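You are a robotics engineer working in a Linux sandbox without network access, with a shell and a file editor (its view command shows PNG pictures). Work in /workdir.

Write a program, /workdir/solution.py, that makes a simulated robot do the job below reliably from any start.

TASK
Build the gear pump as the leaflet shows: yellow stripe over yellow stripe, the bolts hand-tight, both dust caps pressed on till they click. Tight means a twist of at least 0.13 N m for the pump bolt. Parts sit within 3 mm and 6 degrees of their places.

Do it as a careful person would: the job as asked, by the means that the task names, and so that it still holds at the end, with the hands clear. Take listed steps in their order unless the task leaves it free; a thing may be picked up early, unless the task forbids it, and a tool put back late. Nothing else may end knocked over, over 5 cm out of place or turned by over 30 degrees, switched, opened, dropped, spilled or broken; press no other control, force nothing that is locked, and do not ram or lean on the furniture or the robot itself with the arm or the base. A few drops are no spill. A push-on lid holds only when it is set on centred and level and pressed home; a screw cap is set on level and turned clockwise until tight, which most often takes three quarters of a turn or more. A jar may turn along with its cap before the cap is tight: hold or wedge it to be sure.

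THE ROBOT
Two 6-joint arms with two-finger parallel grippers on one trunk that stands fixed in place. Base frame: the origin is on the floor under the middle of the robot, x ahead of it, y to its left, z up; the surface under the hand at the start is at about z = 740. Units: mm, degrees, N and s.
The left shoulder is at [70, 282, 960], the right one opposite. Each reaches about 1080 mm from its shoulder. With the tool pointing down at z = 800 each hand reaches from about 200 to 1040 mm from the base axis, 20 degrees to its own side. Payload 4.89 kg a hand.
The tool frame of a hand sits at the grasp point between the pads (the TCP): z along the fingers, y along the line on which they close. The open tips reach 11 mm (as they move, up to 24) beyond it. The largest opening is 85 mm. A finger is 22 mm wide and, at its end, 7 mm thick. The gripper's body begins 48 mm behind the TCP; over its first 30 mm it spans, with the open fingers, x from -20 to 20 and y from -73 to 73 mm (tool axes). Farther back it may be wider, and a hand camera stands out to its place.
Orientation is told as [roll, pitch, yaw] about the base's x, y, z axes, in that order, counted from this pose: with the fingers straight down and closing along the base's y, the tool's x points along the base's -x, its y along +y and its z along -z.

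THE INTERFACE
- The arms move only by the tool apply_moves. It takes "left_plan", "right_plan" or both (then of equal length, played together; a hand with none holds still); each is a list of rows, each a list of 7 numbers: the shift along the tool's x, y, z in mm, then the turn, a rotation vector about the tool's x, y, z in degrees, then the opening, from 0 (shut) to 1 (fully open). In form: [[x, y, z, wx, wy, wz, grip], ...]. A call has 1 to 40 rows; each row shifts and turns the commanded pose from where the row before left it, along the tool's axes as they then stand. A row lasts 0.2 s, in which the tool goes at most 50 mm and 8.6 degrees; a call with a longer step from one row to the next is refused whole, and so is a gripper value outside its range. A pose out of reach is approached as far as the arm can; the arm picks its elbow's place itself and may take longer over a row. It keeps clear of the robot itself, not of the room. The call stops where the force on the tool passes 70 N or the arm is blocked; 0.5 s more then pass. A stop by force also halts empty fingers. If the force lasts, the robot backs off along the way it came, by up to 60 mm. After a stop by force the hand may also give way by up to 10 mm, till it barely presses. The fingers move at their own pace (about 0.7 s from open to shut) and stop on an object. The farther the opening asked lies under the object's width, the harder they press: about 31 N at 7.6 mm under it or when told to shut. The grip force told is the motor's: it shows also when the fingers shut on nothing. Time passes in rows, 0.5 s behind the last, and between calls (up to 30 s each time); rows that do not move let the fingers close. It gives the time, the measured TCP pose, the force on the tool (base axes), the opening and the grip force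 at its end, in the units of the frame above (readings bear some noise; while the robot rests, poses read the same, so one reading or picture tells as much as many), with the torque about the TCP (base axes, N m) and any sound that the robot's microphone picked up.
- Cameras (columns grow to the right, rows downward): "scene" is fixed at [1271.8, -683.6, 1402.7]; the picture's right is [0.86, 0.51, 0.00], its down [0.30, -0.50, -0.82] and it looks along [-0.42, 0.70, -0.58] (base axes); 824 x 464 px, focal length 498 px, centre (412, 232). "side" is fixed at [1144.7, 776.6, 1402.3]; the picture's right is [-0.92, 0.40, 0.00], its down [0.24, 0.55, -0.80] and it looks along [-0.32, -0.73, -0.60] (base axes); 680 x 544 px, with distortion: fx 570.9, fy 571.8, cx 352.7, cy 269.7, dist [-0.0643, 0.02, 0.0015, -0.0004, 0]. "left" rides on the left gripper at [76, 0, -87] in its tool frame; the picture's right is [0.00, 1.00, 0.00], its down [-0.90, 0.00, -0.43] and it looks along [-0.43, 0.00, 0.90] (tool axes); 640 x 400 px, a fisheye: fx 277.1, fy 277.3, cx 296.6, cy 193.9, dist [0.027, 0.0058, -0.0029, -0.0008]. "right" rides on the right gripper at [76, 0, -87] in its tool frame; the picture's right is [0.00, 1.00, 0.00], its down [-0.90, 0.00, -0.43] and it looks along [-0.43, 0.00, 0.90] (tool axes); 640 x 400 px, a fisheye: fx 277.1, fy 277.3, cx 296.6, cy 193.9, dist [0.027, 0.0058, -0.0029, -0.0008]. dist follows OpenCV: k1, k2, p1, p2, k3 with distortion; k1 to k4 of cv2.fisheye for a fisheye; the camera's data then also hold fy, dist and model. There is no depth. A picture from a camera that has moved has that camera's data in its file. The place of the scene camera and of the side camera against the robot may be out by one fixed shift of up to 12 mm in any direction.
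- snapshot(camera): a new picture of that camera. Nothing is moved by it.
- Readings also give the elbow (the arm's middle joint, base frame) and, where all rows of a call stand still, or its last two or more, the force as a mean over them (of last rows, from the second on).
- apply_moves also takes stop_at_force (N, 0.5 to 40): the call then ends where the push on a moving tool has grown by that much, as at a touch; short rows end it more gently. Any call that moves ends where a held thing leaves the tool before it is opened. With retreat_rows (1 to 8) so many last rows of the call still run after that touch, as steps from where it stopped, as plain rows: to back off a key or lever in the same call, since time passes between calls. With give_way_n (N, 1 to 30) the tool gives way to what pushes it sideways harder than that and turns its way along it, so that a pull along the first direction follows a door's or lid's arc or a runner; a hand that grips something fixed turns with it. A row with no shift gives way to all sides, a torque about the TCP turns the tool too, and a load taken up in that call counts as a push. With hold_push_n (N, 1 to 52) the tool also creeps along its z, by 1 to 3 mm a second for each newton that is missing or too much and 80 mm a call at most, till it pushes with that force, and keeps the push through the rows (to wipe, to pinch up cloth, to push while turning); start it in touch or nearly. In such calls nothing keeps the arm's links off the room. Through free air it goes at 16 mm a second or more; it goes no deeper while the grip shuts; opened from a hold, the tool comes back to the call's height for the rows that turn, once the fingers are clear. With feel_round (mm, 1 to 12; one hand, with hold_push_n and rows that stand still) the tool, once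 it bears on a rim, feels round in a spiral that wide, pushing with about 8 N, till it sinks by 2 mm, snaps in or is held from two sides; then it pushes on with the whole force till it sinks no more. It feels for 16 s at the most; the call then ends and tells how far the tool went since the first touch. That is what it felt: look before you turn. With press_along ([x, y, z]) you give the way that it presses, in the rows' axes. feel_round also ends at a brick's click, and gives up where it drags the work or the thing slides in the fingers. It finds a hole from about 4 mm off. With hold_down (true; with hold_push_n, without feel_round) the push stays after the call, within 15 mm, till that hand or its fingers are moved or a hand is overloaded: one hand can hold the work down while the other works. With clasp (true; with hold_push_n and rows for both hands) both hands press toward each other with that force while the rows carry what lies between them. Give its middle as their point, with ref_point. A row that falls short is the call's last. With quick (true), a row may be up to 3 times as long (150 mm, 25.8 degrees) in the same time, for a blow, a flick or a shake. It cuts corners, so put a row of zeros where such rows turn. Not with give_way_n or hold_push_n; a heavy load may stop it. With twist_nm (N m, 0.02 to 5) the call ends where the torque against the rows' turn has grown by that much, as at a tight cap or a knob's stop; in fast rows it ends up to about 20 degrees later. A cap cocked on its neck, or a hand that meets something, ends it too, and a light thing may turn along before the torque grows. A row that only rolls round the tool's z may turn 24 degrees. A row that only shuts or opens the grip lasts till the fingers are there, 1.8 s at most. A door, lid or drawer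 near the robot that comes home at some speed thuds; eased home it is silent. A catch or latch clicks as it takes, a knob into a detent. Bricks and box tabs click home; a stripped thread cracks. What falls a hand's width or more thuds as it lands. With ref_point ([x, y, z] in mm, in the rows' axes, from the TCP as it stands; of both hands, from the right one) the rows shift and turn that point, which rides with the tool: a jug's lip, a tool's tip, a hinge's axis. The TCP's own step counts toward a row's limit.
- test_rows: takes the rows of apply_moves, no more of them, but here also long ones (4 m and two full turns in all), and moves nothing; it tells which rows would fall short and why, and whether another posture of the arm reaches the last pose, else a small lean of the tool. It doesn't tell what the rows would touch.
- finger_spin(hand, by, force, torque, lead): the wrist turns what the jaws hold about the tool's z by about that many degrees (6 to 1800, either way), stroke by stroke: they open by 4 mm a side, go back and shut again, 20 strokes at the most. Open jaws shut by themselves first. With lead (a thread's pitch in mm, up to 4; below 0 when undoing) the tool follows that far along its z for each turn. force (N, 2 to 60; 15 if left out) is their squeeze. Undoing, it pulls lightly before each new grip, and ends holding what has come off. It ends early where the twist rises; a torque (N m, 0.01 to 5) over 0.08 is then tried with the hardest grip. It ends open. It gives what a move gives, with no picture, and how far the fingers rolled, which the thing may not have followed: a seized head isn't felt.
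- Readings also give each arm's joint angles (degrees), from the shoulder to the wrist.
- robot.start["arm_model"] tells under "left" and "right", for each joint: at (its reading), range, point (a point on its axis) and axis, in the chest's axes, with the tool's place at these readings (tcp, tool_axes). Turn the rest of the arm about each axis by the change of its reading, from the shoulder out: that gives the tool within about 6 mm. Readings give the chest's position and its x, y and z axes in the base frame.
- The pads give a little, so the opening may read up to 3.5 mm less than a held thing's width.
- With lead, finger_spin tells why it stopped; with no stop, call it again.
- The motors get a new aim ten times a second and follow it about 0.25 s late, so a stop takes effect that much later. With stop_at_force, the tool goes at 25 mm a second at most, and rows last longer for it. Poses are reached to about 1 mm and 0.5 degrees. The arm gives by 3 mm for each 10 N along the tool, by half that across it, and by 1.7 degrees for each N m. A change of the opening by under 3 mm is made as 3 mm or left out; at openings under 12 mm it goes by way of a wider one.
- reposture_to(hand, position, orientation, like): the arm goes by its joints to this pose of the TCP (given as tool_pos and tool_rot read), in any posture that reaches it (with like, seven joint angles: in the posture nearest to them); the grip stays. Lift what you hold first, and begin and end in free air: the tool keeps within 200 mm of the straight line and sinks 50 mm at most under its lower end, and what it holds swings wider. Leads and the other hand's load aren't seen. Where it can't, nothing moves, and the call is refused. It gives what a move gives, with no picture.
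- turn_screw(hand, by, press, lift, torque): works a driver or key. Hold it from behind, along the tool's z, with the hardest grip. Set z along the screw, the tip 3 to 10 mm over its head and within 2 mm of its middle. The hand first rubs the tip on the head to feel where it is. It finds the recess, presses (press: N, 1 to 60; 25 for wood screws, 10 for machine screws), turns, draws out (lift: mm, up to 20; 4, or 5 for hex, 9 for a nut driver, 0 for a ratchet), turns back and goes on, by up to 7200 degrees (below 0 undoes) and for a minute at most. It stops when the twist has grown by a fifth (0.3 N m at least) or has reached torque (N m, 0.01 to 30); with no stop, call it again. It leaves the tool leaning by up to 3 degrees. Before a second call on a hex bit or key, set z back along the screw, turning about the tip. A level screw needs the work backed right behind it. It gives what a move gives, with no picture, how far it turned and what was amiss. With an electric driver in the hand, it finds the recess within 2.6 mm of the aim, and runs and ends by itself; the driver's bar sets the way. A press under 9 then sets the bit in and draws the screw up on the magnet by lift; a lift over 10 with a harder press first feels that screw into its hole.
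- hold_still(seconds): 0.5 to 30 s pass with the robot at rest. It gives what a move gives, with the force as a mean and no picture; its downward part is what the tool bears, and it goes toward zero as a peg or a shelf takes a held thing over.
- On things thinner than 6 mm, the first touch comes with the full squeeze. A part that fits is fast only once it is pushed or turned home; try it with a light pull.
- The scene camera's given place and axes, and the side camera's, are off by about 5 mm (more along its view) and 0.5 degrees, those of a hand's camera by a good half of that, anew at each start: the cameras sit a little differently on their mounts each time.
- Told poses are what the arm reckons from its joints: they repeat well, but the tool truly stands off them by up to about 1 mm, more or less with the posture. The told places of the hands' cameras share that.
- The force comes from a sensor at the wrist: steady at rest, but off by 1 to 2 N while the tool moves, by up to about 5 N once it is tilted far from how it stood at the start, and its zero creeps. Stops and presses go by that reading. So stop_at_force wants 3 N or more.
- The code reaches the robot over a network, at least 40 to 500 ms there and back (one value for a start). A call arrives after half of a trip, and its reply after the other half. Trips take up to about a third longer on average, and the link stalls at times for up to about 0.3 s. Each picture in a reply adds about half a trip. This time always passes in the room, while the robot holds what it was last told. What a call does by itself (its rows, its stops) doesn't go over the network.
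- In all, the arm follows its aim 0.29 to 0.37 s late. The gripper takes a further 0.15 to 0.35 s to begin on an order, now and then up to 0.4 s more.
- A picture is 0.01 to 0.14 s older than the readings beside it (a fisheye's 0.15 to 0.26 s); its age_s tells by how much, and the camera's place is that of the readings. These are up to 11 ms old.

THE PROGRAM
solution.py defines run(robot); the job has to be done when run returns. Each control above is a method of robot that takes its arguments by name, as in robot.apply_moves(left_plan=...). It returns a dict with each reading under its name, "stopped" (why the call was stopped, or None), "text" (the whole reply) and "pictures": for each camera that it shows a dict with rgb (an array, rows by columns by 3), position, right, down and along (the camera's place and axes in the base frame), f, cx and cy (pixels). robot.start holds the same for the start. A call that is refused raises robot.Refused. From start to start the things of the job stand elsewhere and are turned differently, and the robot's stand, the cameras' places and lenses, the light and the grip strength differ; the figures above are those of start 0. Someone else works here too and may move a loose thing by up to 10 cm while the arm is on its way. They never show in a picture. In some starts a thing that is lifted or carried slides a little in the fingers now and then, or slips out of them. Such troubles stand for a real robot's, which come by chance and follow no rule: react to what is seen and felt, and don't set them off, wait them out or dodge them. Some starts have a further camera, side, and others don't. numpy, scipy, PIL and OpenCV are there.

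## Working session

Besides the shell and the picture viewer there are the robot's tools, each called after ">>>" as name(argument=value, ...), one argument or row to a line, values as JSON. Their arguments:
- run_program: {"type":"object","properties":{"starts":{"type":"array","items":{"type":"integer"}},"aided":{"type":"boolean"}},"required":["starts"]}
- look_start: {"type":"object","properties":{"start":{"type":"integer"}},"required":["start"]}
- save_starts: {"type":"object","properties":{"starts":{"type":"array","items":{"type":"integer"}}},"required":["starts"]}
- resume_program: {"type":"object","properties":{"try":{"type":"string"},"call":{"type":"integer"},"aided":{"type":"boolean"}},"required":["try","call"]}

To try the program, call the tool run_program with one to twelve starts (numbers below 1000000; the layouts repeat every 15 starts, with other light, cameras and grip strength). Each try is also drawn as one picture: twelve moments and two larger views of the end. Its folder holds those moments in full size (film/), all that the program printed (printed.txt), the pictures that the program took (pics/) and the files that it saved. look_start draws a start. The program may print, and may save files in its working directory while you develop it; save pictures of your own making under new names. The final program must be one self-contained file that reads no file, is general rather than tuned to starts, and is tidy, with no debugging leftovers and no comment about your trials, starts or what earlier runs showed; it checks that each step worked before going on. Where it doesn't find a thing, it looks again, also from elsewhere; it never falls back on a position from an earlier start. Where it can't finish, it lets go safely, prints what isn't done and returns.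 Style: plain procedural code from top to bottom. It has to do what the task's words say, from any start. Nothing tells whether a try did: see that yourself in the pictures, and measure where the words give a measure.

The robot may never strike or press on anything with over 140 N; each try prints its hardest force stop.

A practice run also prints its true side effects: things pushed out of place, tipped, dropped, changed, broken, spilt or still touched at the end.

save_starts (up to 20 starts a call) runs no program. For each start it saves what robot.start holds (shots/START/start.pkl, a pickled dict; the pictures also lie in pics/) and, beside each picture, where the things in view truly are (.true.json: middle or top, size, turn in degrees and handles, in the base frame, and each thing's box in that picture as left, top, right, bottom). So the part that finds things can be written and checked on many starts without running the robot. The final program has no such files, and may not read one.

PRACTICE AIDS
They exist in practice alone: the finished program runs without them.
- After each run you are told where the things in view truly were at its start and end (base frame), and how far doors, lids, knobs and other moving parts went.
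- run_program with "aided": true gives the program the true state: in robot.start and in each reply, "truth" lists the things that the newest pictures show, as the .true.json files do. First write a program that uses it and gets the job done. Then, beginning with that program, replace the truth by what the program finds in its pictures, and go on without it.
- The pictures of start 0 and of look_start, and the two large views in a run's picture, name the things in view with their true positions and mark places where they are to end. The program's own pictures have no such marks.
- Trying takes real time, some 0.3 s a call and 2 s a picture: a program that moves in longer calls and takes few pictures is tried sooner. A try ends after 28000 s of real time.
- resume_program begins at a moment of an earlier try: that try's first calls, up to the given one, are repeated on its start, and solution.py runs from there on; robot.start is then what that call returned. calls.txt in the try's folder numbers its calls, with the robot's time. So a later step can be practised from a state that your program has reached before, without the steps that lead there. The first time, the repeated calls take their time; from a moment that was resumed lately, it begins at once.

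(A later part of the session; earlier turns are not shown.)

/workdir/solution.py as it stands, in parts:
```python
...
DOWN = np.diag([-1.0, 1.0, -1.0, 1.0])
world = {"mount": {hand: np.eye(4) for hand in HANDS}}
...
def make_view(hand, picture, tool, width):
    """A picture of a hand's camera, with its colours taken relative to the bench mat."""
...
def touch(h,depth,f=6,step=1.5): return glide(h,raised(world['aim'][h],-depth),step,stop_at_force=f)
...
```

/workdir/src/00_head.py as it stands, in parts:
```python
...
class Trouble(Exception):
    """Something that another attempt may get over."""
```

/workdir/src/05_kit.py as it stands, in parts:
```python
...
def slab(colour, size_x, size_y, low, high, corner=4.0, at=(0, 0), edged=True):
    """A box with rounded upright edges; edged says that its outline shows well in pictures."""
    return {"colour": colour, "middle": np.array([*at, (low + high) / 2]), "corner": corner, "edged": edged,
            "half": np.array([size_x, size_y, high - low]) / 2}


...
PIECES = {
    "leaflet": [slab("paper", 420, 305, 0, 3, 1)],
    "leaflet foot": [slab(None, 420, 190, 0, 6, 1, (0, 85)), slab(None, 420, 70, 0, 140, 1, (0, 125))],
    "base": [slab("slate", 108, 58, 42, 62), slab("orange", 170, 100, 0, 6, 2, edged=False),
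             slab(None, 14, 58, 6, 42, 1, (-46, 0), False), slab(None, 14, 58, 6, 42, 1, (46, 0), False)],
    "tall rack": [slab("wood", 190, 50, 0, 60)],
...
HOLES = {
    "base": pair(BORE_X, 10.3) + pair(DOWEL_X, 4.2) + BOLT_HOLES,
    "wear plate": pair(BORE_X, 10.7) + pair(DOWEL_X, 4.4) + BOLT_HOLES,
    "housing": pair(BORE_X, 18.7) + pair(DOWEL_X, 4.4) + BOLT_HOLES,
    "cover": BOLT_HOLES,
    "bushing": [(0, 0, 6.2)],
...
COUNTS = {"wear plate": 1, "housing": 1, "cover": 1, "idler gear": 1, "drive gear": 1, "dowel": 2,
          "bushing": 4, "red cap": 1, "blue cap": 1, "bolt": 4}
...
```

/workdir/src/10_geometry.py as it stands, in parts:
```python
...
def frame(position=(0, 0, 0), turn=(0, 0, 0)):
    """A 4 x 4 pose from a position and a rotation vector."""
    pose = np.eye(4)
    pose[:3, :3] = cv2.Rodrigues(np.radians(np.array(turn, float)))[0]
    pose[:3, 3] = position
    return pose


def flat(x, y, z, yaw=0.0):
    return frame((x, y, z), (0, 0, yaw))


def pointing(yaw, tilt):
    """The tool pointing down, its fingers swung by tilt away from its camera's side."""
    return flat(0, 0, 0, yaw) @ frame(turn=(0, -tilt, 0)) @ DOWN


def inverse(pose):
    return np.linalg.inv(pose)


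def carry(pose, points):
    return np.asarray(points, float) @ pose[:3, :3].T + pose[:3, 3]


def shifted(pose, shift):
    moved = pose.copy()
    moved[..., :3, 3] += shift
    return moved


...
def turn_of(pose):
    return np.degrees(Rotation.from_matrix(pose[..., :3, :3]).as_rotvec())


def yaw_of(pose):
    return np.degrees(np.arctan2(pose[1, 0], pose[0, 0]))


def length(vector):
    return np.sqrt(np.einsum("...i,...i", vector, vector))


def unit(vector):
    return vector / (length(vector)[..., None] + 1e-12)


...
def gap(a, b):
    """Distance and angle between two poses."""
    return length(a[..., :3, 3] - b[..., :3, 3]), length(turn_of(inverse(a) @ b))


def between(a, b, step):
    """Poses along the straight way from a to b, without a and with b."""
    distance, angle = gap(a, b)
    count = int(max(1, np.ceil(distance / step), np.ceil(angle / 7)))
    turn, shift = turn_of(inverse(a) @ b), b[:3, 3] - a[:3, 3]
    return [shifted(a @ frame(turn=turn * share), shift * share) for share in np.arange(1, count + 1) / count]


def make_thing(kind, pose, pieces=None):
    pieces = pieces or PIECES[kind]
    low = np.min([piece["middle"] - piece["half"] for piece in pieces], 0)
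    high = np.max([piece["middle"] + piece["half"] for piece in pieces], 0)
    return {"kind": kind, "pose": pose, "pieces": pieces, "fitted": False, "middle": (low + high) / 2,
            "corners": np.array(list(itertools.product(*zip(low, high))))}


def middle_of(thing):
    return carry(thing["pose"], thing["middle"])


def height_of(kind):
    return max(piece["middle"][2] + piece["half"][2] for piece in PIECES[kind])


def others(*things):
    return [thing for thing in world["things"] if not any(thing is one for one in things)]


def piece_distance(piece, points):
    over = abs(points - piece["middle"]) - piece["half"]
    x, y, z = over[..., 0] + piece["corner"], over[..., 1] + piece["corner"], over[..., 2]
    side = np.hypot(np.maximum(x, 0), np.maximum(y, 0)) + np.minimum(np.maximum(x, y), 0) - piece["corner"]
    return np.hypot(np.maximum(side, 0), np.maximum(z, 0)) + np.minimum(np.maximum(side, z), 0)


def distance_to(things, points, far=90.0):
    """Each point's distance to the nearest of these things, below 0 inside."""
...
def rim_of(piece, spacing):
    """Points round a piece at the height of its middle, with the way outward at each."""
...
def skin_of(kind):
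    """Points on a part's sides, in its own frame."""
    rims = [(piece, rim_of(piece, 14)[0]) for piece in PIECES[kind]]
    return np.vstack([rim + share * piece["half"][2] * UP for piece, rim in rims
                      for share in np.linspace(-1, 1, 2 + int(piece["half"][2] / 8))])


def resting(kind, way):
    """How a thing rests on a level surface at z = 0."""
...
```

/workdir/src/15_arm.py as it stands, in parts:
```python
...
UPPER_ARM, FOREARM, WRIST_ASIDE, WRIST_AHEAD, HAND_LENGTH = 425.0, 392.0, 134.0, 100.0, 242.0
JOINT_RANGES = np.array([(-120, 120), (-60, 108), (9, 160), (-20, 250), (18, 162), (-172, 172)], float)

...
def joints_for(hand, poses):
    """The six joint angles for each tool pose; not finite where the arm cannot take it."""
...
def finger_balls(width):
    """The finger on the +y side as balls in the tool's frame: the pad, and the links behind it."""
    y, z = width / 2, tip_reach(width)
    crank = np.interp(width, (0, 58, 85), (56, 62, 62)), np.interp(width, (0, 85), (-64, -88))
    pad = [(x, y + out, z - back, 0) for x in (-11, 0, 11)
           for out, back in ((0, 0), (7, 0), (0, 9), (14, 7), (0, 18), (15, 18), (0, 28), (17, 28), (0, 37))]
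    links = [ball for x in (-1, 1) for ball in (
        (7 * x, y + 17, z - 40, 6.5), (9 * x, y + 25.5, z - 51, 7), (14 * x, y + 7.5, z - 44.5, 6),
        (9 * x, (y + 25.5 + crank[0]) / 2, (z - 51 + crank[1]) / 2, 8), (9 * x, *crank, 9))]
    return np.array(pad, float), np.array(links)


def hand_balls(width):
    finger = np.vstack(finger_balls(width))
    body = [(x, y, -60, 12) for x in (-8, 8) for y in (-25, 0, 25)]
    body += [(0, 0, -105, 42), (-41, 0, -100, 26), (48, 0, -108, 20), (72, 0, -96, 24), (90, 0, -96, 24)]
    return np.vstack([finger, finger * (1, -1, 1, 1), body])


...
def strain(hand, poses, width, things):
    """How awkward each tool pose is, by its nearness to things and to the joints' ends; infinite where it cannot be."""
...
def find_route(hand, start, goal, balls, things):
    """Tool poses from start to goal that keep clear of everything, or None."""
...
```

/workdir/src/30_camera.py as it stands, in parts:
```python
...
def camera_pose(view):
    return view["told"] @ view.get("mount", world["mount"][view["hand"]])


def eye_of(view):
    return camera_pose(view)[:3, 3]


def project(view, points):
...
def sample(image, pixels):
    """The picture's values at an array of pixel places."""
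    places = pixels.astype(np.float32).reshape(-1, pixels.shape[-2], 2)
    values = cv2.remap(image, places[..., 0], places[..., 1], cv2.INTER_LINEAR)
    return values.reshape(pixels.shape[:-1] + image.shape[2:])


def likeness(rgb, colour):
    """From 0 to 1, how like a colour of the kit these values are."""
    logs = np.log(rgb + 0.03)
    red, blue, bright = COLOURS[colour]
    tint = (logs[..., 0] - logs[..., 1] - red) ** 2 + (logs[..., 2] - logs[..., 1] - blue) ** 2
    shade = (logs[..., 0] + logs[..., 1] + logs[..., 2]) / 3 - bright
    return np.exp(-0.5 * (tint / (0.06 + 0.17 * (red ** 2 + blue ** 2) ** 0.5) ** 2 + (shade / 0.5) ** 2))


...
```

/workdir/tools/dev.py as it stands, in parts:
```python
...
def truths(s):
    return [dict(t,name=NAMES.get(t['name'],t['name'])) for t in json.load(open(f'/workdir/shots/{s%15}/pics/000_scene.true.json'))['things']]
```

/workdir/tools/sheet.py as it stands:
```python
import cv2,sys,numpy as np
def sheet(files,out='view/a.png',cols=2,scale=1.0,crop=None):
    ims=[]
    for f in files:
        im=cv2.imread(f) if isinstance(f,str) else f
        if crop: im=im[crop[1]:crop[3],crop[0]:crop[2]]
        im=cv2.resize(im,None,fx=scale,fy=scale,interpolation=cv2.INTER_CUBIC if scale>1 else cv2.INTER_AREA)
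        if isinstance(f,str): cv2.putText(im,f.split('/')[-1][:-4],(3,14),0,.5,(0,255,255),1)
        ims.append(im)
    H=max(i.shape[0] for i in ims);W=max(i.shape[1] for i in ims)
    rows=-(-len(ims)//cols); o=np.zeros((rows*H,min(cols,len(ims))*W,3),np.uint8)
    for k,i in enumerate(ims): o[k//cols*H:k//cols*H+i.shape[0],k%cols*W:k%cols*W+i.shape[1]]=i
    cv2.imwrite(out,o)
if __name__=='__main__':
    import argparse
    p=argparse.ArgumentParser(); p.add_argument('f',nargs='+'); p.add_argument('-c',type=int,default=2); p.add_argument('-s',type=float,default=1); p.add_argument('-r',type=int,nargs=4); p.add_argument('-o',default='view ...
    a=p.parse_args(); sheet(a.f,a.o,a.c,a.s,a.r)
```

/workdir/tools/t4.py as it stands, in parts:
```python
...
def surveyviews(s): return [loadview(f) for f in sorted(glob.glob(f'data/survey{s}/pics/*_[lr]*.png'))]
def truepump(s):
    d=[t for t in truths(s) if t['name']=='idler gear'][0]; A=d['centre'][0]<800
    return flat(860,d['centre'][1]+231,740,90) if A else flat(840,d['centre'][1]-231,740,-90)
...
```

```bash
cd /workdir && grep -n "housing\|lifted" runs/009_start13/printed.txt runs/011_start13/printed.txt runs/012_start13/printed.txt runs/008_start13/printed.txt | cut -c1-200 | head -30; grep -n "lifted\|grip" runs/014_start13/printed.txt runs/013_start13/printed.txt | cut -c1-200| head; python3 tools/sheet.py runs/007_start13/pics/0[01]*_left.png -c 3 -s 0.7
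```

```text
runs/009_start13/printed.txt:2:lifted t 399.6 [626.0, 165.8, 889.8] [0.1, 0.1, 0.1] F [0.5, -0.1, -2.6] w 11.6 42.9  
runs/009_start13/printed.txt:6:   T gear housing [663.0, 5.0, 751.0] 95.0 0 [740.0, 762.0]
runs/009_start13/printed.txt:10:   T gear housing [663.0, 5.0, 751.0] 95.0 0 [740.0, 762.0]
runs/009_start13/printed.txt:14:lifted t 428.2 [662.9, 5.0, 794.7] [-0.1, -0.2, 94.7] F [0.4, 0.3, -2.0] w 58.0 41.9  
runs/009_start13/printed.txt:29:   T gear housing [843.0, 103.0, 844.0] 91.0 10 [822.0, 865.0]
runs/011_start13/printed.txt:12:   T gear housing [841.0, 100.0, 842.0] 90.0 2 [829.0, 855.0]
runs/011_start13/printed.txt:19:   T gear housing [841.0, 100.0, 841.0] 90.0 3 [827.0, 855.0]
runs/011_start13/printed.txt:26:   T gear housing [841.0, 101.0, 822.0] 90.0 0 [810.0, 833.0]
runs/011_start13/printed.txt:33:   T gear housing [841.0, 101.0, 822.0] 90.0 0 [810.0, 833.0]
runs/011_start13/printed.txt:40:   T gear housing [841.0, 100.0, 822.0] 90.0 0 [810.0, 833.0]
runs/011_start13/printed.txt:47:   T gear housing [841.0, 100.0, 822.0] 90.0 0 [810.0, 833.0]
runs/012_start13/printed.txt:16:lifted t 617.6 [720.5, -204.6, 796.5] [0.3, -19.9, 90.5] F [1.2, 0.3, -4.1] w 58.0 42.9  
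runs/008_start13/printed.txt:6:lifted t 235.1 [865.2, 399.9, 792.0] [2.0, 0.1, 87.8] F [0.5, -0.7, -3.9] w 58.0 42.9  
runs/008_start13/printed.txt:25:lifted t 327.3 [950.3, 330.7, 893.8] [0.4, 0.1, 90.1] F [0.7, -0.2, -1.6] w 12.1 42.9  
runs/014_start13/printed.txt:4:grip t 692.5 [812.5, -42.5, 766.5] [-0.3, 44.6, 151.9] F [1.8, -1.4, 1.7] w 9.2 42.9  
runs/013_start13/printed.txt:4:grip t 695.3 [846.7, -372.7, 777.2] [-1.3, 44.9, 167.9] F [2.6, -1.9, 5.9] w 0.0 32.9  
runs/013_start13/printed.txt:40:spin t 767.9 [820.1, 58.5, 884.3] [0.1, 0.1, -19.9] F [0.2, 0.3, 0.2] w 0.0 31.5 the grip shut on nothing 
runs/013_start13/printed.txt:41:   | fingers rolled: 0.0 | strokes: 0 | stopped: the grip shut on nothing
```

View /workdir/view/a.png

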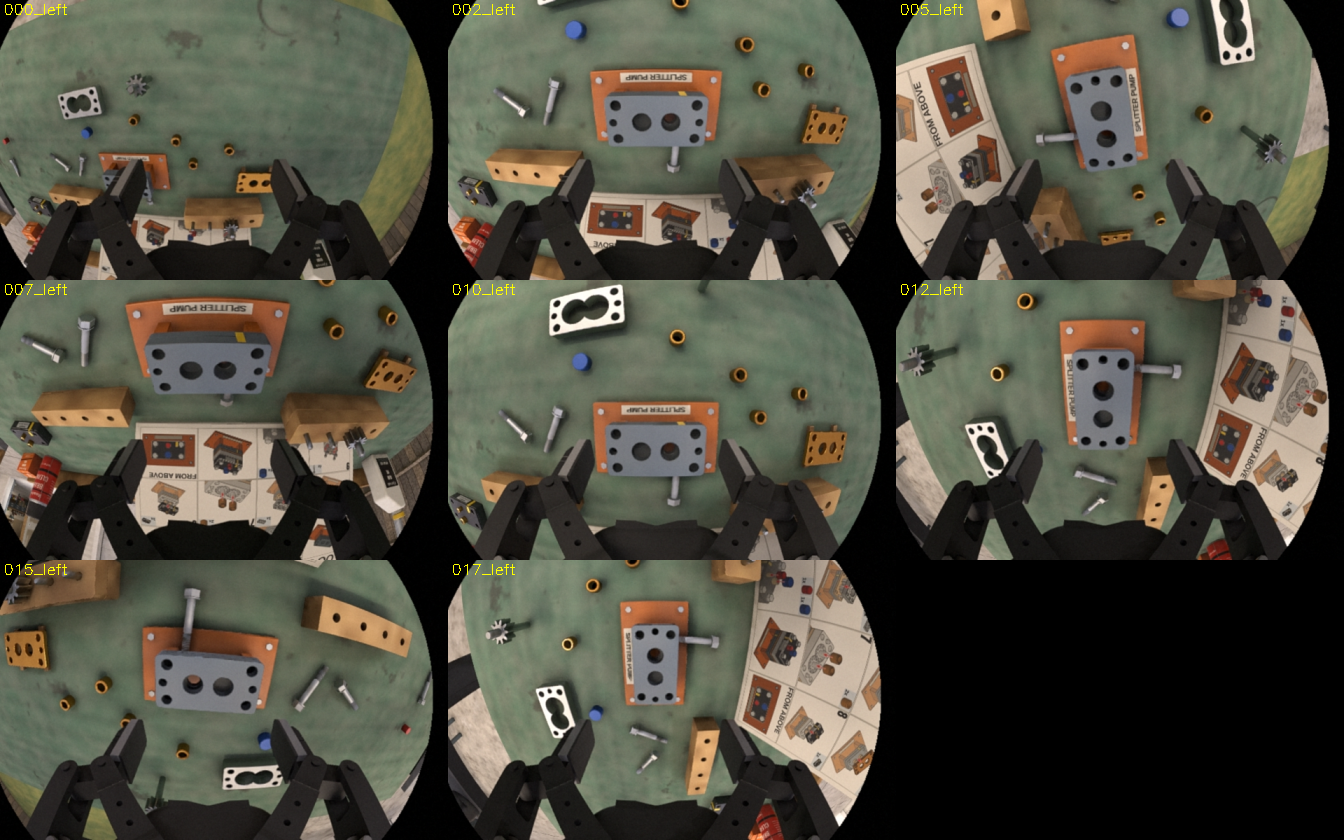

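```bash
cd /workdir && python3 - <<'E'
p='src/05_kit.py'; s=open(p).read()
s=s.replace('''slab(None, 14, 58, 6, 42, 1, (-46, 0), False), slab(None, 14, 58, 6, 42, 1, (46, 0), False)],''','''slab(None, 14, 58, 6, 42, 1, (-46, 0), False), slab(None, 14, 58, 6, 42, 1, (46, 0), False),
             slab(None, 90, 10, 5, 6, 1, (0, -40), False), slab(None, 90, 10, 5, 6, 1, (0, 40), False)],''')
open(p,'w').write(s)
p='src/30_camera.py'; s=open(p).read()
s=s.replace('''    return np.exp(-0.5 * (tint / (0.06 + 0.17 * (red ** 2 + blue ** 2) ** 0.5) ** 2 + (shade / 0.5) ** 2))''','''    vivid = (red ** 2 + blue ** 2) ** 0.5
    return np.exp(-0.5 * (tint / (0.06 + 0.2 * vivid) ** 2 + (shade / (0.4 + 0.5 * vivid)) ** 2))''')
open(p,'w').write(s)
E
cat > src/35_finding.py <<'E'


# ---------------------------------------------------------------- finding things

def make_chart(views, low, high, cell):
    """A grid over the bench on which the views are laid, height by height."""
    xs, ys = (np.arange(a, b, cell, dtype=np.float32) for a, b in zip(low, high))
    return {"views": [dict(view, free=view["free"].copy()) for view in views], "cell": cell, "layers": {},
            "places": np.stack(np.meshgrid(xs, ys, indexing="ij"), -1)}


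def blank_out(chart, things):
    """Takes known things out of the chart's views, so that they are not mistaken for others."""
    chart["layers"].clear()
    for thing in things:
        for piece in thing["pieces"]:
            rim = rim_of(piece, 12)[0]
            points = carry(thing["pose"], np.vstack([rim + end * piece["half"][2] * UP for end in (1, -1)]))
            for view in chart["views"] if piece["colour"] != "orange" else []:
                ahead = unit(points - eye_of(view)) @ camera_pose(view)[:3, 2] > 0.2
                if ahead.sum() > 2:
                    hull = cv2.convexHull(project(view, points[ahead]).round().astype(np.int32))
                    cv2.fillConvexPoly(view["free"], hull, 0)
                    cv2.polylines(view["free"], [hull], True, 0, 3)


def laid_views(chart, z):
    """For each view its colours at the chart's places at this height, and how much they count."""
    points = np.dstack([chart["places"], np.full(chart["places"].shape[:2], z, np.float32)])
    for view in chart["views"]:
        pixels, ray = project(view, points), eye_of(view).astype(np.float32) - points
        reach = length(ray)
        yield sample(view["rgb"], pixels), sample(view["free"], pixels) * np.maximum(ray[..., 2] / reach, 0) ** 3 * (300 / reach) ** 2


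def layer(chart, colour, z):
    """How much of a colour the views show at each place at this height."""
    if (colour, z) not in chart["layers"]:
        total, weights = 0, 0.02
        for rgb, weight in laid_views(chart, z):
            total, weights = total + weight * likeness(rgb, colour), weights + weight
        chart["layers"][colour, z] = total / weights
    return chart["layers"][colour, z]


def marks_of(kind, rest, cell):
    """A thing from above: places (x, y, z, weight) for each colour, weighted against the places round about."""
    thing = make_thing(kind, rest)
    corners = carry(rest, thing["corners"])
    low, high = corners.min(0) - (5 * cell + 8, 5 * cell + 8, 0), corners.max(0) + (5 * cell + 8, 5 * cell + 8, 0)
    grid = np.stack(np.meshgrid(*(np.arange(a + cell / 4, b, cell / 2) for a, b in zip(low[:2], high[:2])), indexing="ij"), -1)
    top, owner = np.full(grid.shape[:2], -1.0), np.full(grid.shape[:2], -1)
    for z in np.arange(0.1, high[2] + 1, max(1.0, cell / 2)):
        local = carry(inverse(rest), np.dstack([grid, np.full(grid.shape[:2], z)]))
        for index, piece in enumerate(thing["pieces"]):
            inside = piece_distance(piece, local) < cell / 8
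            if index == 0 and abs(rest[2, 2]) > 0.9:
                for x, y, radius in HOLES.get(kind, []):
                    inside &= np.hypot(local[..., 0] - x, local[..., 1] - y) > radius
            top[inside], owner[inside] = z, index
    marks = {}
    for colour in {piece["colour"] for piece in thing["pieces"]} - {None}:
        own = np.isin(owner, [i for i, piece in enumerate(thing["pieces"]) if piece["colour"] == colour])
        if own.sum() < 12:
            continue
        away, nearest = ndimage.distance_transform_edt(~own, cell / 2, return_indices=True)
        round_about = (away > 1 + cell / 2) & (away < 6 + 2 * cell) & ((owner < 0) | (colour in ("yellow", "slate")))
        weight = own / own.sum() - round_about / round_about.sum()
        marks[colour] = np.dstack([grid, top[tuple(nearest)], weight])[weight != 0]
    return marks


def matches(chart, kind, way, floor):
    """Poses at which the chart shows this thing resting on this floor, with their scores, the best first."""
    rest, cell = resting(kind, way), chart["cell"]
    marks = marks_of(kind, rest, cell)
    upright_rod = PIECES[kind][0]["corner"] == PIECES[kind][0]["half"][0] and way != "lying"
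    one_way = kind in ("cover", "leaflet", "bolt", "drive gear")
    yaws = [0] if upright_rod else np.arange(0, 360 if one_way else 180, 5 if "rack" in kind or kind == "leaflet" else 9)
    scores, rung = [], 4 * cell
    for yaw in yaws:
        score = 1.0
        for colour, rows in marks.items():
            cells = np.round(carry(flat(0, 0, 0, yaw), rows[:, :3])[:, :2] / cell).astype(int)
            levels = rung * np.round((floor + rows[:, 2] - 2) / rung) + 2
            reach, total = abs(cells).max(), 0
            for z in np.unique(levels):
                kernel = np.zeros((2 * reach + 1, 2 * reach + 1), np.float32)
                np.add.at(kernel, tuple((cells[levels == z] + reach).T), rows[levels == z, 3])
                total = total + cv2.filter2D(layer(chart, colour, z), -1, kernel, borderType=cv2.BORDER_CONSTANT)
            score = score * np.maximum(total, 0.01) ** (1 / len(marks))
        scores.append(score)
    best, which = np.max(scores, 0), np.argmax(scores, 0)
    peaks = np.argwhere((best == ndimage.maximum_filter(best, int(14 / cell) | 1)) & (best > 0.1))
    found = [(float(best[i, j]), flat(*chart["places"][i, j], floor, yaws[which[i, j]]) @ rest) for i, j in peaks]
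    return sorted(found, key=lambda match: -match[0])[:60]
E
cat > tools/t7.py <<'E'
from t4 import *
for s in map(int,sys.argv[1:]):
    t0=time.time(); vs=surveyviews(s); tr=truths(s); P=truepump(s); world['things']=[]
    coarse=make_chart(vs,(380,-760),(1320,760),6)
    mat=layer(coarse,'mat',742)>.4; lab,n=ndimage.label(ndimage.binary_opening(mat,iterations=2)); big=lab==1+np.argmax(np.bincount(lab.ravel())[1:])
    pl=coarse['places'][big]; lo,hi=pl.min(0),pl.max(0)
    ch=make_chart(vs,lo+20,hi-20,2.5)
    print('start',s,'pump',P[:2,3],yaw_of(P),'bench',lo,hi)
    for kind,way,floor,c in [('leaflet','upright',740,coarse),('base','upright',740,ch),('tall rack','upright',740,ch),('low rack','upright',740,ch),('wear plate','upright',749,ch),('housing','upright',740,ch),('cover','upright',740,ch),('red cap','upright',740,ch),('blue cap','upright',740,ch),('bushing','upright',740,ch),('bolt','lying',740,ch),('drive gear','upright',740,ch)]:
        t1=time.time(); m=matches(c,kind,way,floor); out=[]; new=[]
        for sc,p in m:
            th=make_thing(kind,p); mid=middle_of(th); T=[t for t in tr if t['name']==kind]
            if not ((mid[:2]>lo+15)&(mid[:2]<hi-15)).all(): continue
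            if distance_to(new,carry(p,np.array([th['middle']+k*UP*height_of(kind) for k in(-.4,-.2,0,.2,.4)]))).min()<3: continue
            d=min([length(mid[:2]-t['centre'][:2]) for t in T] or [-1])
            out.append(f'{sc:.2f}'+(f'[{d:.0f}]' if 0<=d<12 else f'({mid[0]:.0f},{mid[1]:.0f},{yaw_of(p):.0f})'))
            if len(new)<COUNTS.get(kind,1): new.append(th)
            if len(out)==COUNTS.get(kind,1)+2: break
        blank_out(ch,new)
        print(f'  {kind:11s} {time.time()-t1:.1f}s',' '.join(out))
E
python3 tools/t7.py 0 13 5
```

```text
start 0 pump [860.   0.] 90.0 bench [ 428. -694.] [1244.  692.]
  leaflet     2.8s 0.44(557,26,90) 0.41(576,43,100) 0.34(521,38,-90)
  base        1.1s 0.56(860,1,90) 0.12(478,586,90)
  tall rack   0.6s 0.50(750,-216,90) 0.40(770,211,90) 0.19(750,-334,90)
  low rack    0.5s 0.61(770,206,90) 0.13(790,91,110) 0.13(810,111,150)
  wear plate  0.4s 0.67[2] 0.17(806,-286,90) 0.16(876,-286,90)
  housing     0.5s 0.62[1] 0.34(480,-619,81) 0.26(496,-549,72)
  cover       1.4s 0.37[2]
  red cap     0.2s 0.42[0] 0.19(463,526,0) 0.13(503,486,0)
  blue cap    0.2s 0.59[1]
  bushing     0.2s 0.43[1] 0.36[2] 0.35[4] 0.32[1] 0.21(508,661,0) 0.14(516,618,0)
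  bolt        2.3s 0.48(813,438,171) 0.47[1] 0.41[1] 0.41(583,-184,180) 0.38(453,-159,90) 0.36(485,-189,9)
  drive gear  0.5s 0.50(520,656,0) 0.47(576,656,0) 0.44(466,658,0)
start 13 pump [840. 100.] -90.0 bench [ 452. -592.] [1262.  758.]
  leaflet     2.7s 0.35(1066,193,-95) 0.34(1048,193,-100) 0.32(1048,183,-85)
  base        1.0s 0.39(837,100,90)
  tall rack   0.5s 0.48(954,316,90) 0.43(927,-100,90) 0.41(927,-120,90)
  low rack    0.5s 0.59(932,-107,90) 0.14(900,-14,135) 0.12(880,-44,10)
  wear plate  0.4s 0.58[3] 0.15(830,400,90) 0.14(900,398,90)
  housing     0.4s 0.58[4] 0.22(1120,-10,0) 0.18(1092,-7,0)
  cover       1.1s 0.33[2]
  red cap     0.2s 0.32[2] 0.23(1182,-420,0) 0.21(1234,-384,0)
  blue cap    0.2s 0.34[6]
  bushing     0.2s 0.17(807,123,0) 0.16[5] 0.14[6] 0.14(804,76,0) 0.14(867,30,0) 0.13(1204,-490,0)
  bolt        2.0s 0.62(1139,393,-9) 0.41[4] 0.35(924,126,0) 0.30[7] 0.24(1042,-30,0) 0.24[6]
  drive gear  0.4s 0.37[4] 0.34(902,-562,0) 0.32(980,-562,0)
start 5 pump [840. 100.] -90.0 bench [ 452. -598.] [1268.  758.]
  leaflet     2.7s 0.34(1126,121,-95) 0.33(1106,127,-105) 0.33(1112,151,-105)
  base        1.0s 0.56(840,97,90)
  tall rack   0.6s 0.60(950,314,90) 0.52(924,-100,90) 0.23(950,430,90)
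  low rack    0.5s 0.71(932,-106,90) 0.14(894,-16,140) 0.12(870,-40,5)
  wear plate  0.4s 0.75[0] 0.19(827,390,90) 0.19(897,390,90)
  housing     0.4s 0.74[1] 0.21(1197,332,162) 0.19(1192,-83,0)
  cover       1.1s 0.35[2]
  red cap     0.2s 0.50[1] 0.23(1182,-416,0) 0.19(1180,-383,0)
  blue cap    0.2s 0.64[4]
  bushing     0.2s 0.39[1] 0.35[3] 0.31[4] 0.13(1032,167,0) 0.13(882,44,0) 0.11(797,154,0)
  bolt        2.0s 0.55[7] 0.55[6] 0.51[3] 0.51(1207,307,-9) 0.38(997,82,171) 0.36(1022,77,-18)
  drive gear  0.4s 0.51[0] 0.41(977,-566,0) 0.38(1024,-568,0)
```

```bash
cd /workdir && cat > tools/t8.py <<'E'
from t4 import *
ims=[]
for s in map(int,sys.argv[1:]):
    vs=surveyviews(s)
    ch=make_chart(vs,(380,-820),(1320,820),10)
    H=np.zeros(ch['places'].shape[:2]); alive=np.ones(H.shape,bool)
    for z in range(745,1010,10):
        alive&=np.max([likeness(rgb,'mat')*(w>0) for rgb,w in laid_views(ch,z)],0)<.6
        H+=10*alive
    ims.append(cv2.resize(cv2.applyColorMap(np.clip(H,0,255).astype('u1')[::-1,::-1].copy(),cv2.COLORMAP_JET),None,fx=2.5,fy=2.5,interpolation=0))
sheet(ims,cols=3)
E
python3 tools/t8.py 0 1 2 3 4 5 6 7 8 9 10 11 12 13 14
```

```text
(no output)
```

View /workdir/view/a.png

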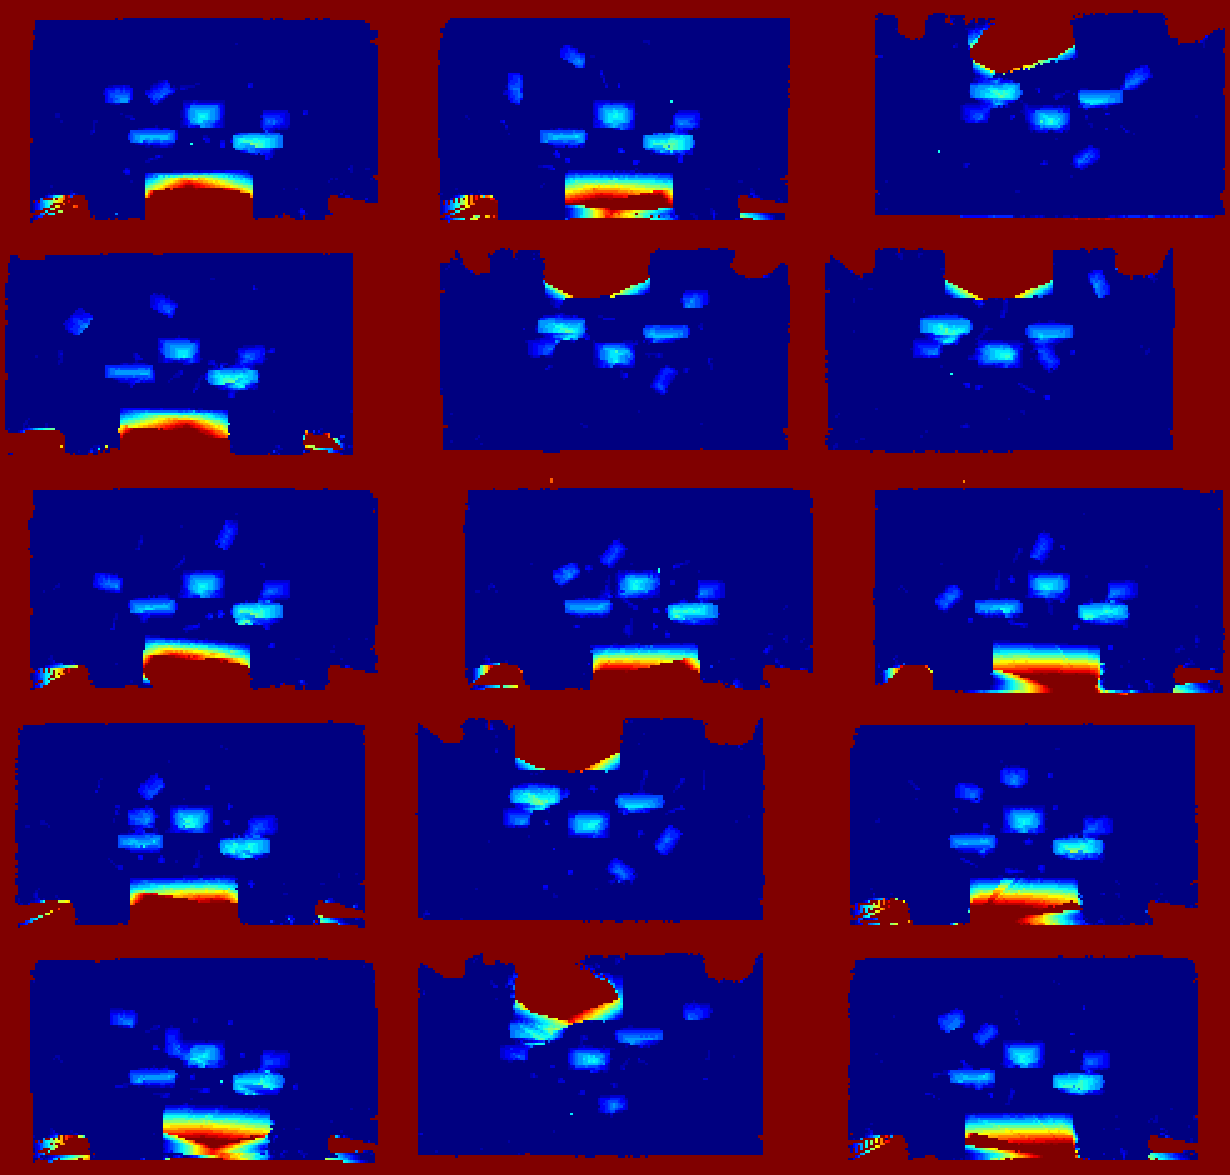

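```bash
cd /workdir
cat > src/20_motion.py <<'E'


# ---------------------------------------------------------------- talking to the robot

def note(reply):
    world["reply"] = reply
    world["sounds"] += str(reply.get("heard", ""))
    return reply


def tool_pose(hand):
    reply = world["reply"]
    pose = frame(reply[hand + "_tool_pos"])
    pose[:3, :3] = Rotation.from_euler("xyz", reply[hand + "_tool_rot"], degrees=True).as_matrix()
    return pose @ DOWN


def opening(hand):
    return world["reply"][hand + "_width"]


def play(hand, poses, **options):
    """Runs the commanded pose through these poses. Gives False where the robot stopped early."""
    for first in range(0, len(poses), 40):
        way = np.array([world["aim"][hand], *poses[first:first + 40]])
        steps = inverse(way[:-1]) @ way[1:]
        rows = np.c_[steps[:, :3, 3], turn_of(steps), np.full(len(steps), min(world["grip"][hand] / 85, 1))]
        reply = note(world["robot"].apply_moves(**{hand + "_plan": rows.tolist()}, **options))
        world["aim"][hand], reached = way[-1], tool_pose(hand)
        if reply["stopped"] or "hold_push_n" in options:
            line = unit(way[-1, :3, 3] - way[0, :3, 3])
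            on_line = shifted(way[-1], line * ((reached - way[-1])[:3, 3] @ line))
            distance, angle = gap(on_line, reached)
            world["aim"][hand] = on_line if "stop_at_force" in options and distance < 1.5 and angle < 2 else reached
        if reply["stopped"]:
            return False
    return True


def take_up_drift(hand):
    """In free air: draws the reckoned commanded pose toward the measured one."""
    aim, reached = world["aim"][hand], tool_pose(hand)
    distance, angle = gap(aim, reached)
    share = 1.0 if distance > 1.5 or angle > 1.2 else 0.4
    world["aim"][hand] = shifted(aim @ frame(turn=share * turn_of(inverse(aim) @ reached)), share * (reached - aim)[:3, 3])


def glide(hand, pose, step=15.0):
    """A straight move through free air."""
    if not play(hand, between(world["aim"][hand], pose, step)):
        raise Trouble("the arm was stopped on its way")
    take_up_drift(hand)


def feel(hand, pose, push, step=3.0):
    """A straight move that ends at a touch. Gives the distance that is left."""
    start = world["aim"][hand]
    play(hand, between(start, pose, step), stop_at_force=push)
    return (pose - tool_pose(hand))[:3, 3] @ unit((pose - start)[:3, 3])


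def set_grip(hand, width):
    world["grip"][hand] = width
    play(hand, [world["aim"][hand]])


def obstacles(hand, *spared):
    """What this hand has to keep clear of, the other arm's resting place included."""
    idle_arm = make_thing("arm", flat(400, -530 * SIDE[hand], 1060), [slab(None, 700, 300, 0, 450)])
    return others(world["held"] and world["held"]["thing"], *spared) + [idle_arm]


def carried_balls(hand):
    """Balls that enclose the hand and what it holds."""
    held = world["held"]
    if not held:
        return np.vstack([hand_balls(opening(hand)), hand_balls(world["grip"][hand])])
    skin = carry(held["pose"], skin_of(held["thing"]["kind"]))
    return np.vstack([hand_balls(opening(hand)), np.c_[skin, np.zeros(len(skin))]])


def travel(hand, goal):
    """Takes the hand to a pose round everything, slowly at both ends. The other arm makes room first."""
    if world["busy"] not in (None, hand):
        park(world["busy"])
    world["busy"] = hand
    route = find_route(hand, world["aim"][hand], goal, carried_balls(hand), obstacles(hand))
    if route is None:
        raise Trouble("no free way for the arm")
    distance, angle = gap(route[:-1], route[1:])
    gone = np.cumsum(distance)
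    rows = np.cumsum(np.maximum(distance / np.minimum(36, 8 + 0.35 * np.minimum(gone, gone[-1] - gone)), angle / 7.5))
    chosen = [route[0]] + [route[1:][rows <= row][-1] for row in np.arange(1, rows[-1]) if rows[0] <= row] + [goal]
    if not play(hand, [pose for a, b in zip(chosen, chosen[1:]) for pose in between(a, b, 48, 8.4)]):
        raise Trouble("the arm was stopped on its way")
    take_up_drift(hand)
    distance, angle = gap(world["aim"][hand], goal)
    if distance > 15 or angle > 8:
        raise Trouble("the arm fell short")
    if distance > 1.5 or angle > 1.2:
        glide(hand, goal)


def park(hand):
    travel(hand, flat(600, 520 * SIDE[hand], 1090) @ DOWN)
    world["busy"] = None


def easiest(hand, poses, width, extra=0.0):
    """The tool pose that is least awkward and near at hand, with its cost."""
    with np.errstate(invalid="ignore"):
        far = np.nan_to_num(abs(joints_for(hand, poses) - joints_for(hand, world["aim"][hand])).max(1))
    cost = strain(hand, poses, width, obstacles(hand)) + far / 400 + extra
    return poses[np.argmin(cost)], cost.min()


def look(hand):
    picture = world["robot"].snapshot(camera=hand)["pictures"][hand]
    return make_view(hand, picture, tool_pose(hand), opening(hand))


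def slant_of(poses, point):
    """The tangent of the angle from the vertical under which the hand's camera sees a point given in the tool's frame."""
    ray = poses[..., :3, :3] @ (np.array(point) - CAMERA_PLACE)
    return length(ray[..., :2]) / np.maximum(-ray[..., 2], 1)


def viewpoint(hand, point, distance):
    """A tool pose for a steep look at a point, with its cost."""
    poses = np.array([shifted(pointing(yaw, tilt), point) @ frame((0, 0, -distance))
                      for yaw in range(0, 360, 15) for tilt in (-45, -35, -25, -12, 0, 15, 30)])
    return easiest(hand, poses, world["grip"][hand], slant_of(poses, (0, 0, distance)) ** 2)


def look_at(point, distance, hands=SIDE):
    """A view of a point by whichever of these hands has the better one."""
    pose, cost, hand = min(((*viewpoint(hand, point, distance), hand) for hand in hands),
                           key=lambda choice: choice[1] + 0.3 * (choice[2] != world["busy"]))
    if not np.isfinite(cost):
        raise Trouble("no place to look from")
    travel(hand, pose)
    return look(hand)
E
python3 - <<'E'
p='src/10_geometry.py'; s=open(p).read()
s=s.replace('''def between(a, b, step):''','''def between(a, b, step, turn_step=7.0):''').replace("np.ceil(angle / 7)","np.ceil(angle / turn_step)")
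s=s.replace('''def make_thing(kind, pose, pieces=None):''','''def make_thing(kind, pose, pieces=None, way="upright"):''')
s=s.replace('''"pieces": pieces, "fitted": False,''','''"pieces": pieces, "way": way, "fitted": False,''')
open(p,'w').write(s)
p='src/15_arm.py'; s=open(p).read()
s=s.replace("for x in (-11, 0, 11)\n","for x in np.linspace(-11, 11, 5)\n")
s=s.replace('''JOINT_RANGES =''','''CAMERA_PLACE = np.array([76.0, 0.0, -87.0])
JOINT_RANGES =''')
open(p,'w').write(s)
E
grep -rn "heard" runs/015_start13/printed.txt | head -3; sed -n 1,200p data/survey0/solution.py | grep -n "def run" -A28 | cut -c1-200
```

```text
37:   | heard: snap
63:def run(robot):
64-    begin(robot); T=[]
65-    a=pose('left');b=pose('right')
66-    both([*a[0][:2],1060],a[1],[*b[0][:2],1060],b[1])
67-    for (x,y,z,p,w) in [(640,430,1060,0,0),(660,140,1060,0,0),(800,140,1040,0,0),(830,420,1040,0,0),(850,400,1030,-12,90),(900,380,1000,-25,170),(870,150,1000,-25,170)]:
68-        Rl=Rot.from_euler('y',p,degrees=True).as_matrix()@rpy(0,0,-w); Rr=Rot.from_euler('y',p,degrees=True).as_matrix()@rpy(0,0,w)
69-        both([x,y,z],Rl,[x,-y,z],Rr)
70-        for h in ('left','right'): T+=robot.snapshot(camera=h)['truth']['things'] if isinstance(robot.start['truth'],dict) else robot.snapshot(camera=h)['truth']
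71-    pickle.dump(T,open('truth.pkl','wb'))
```

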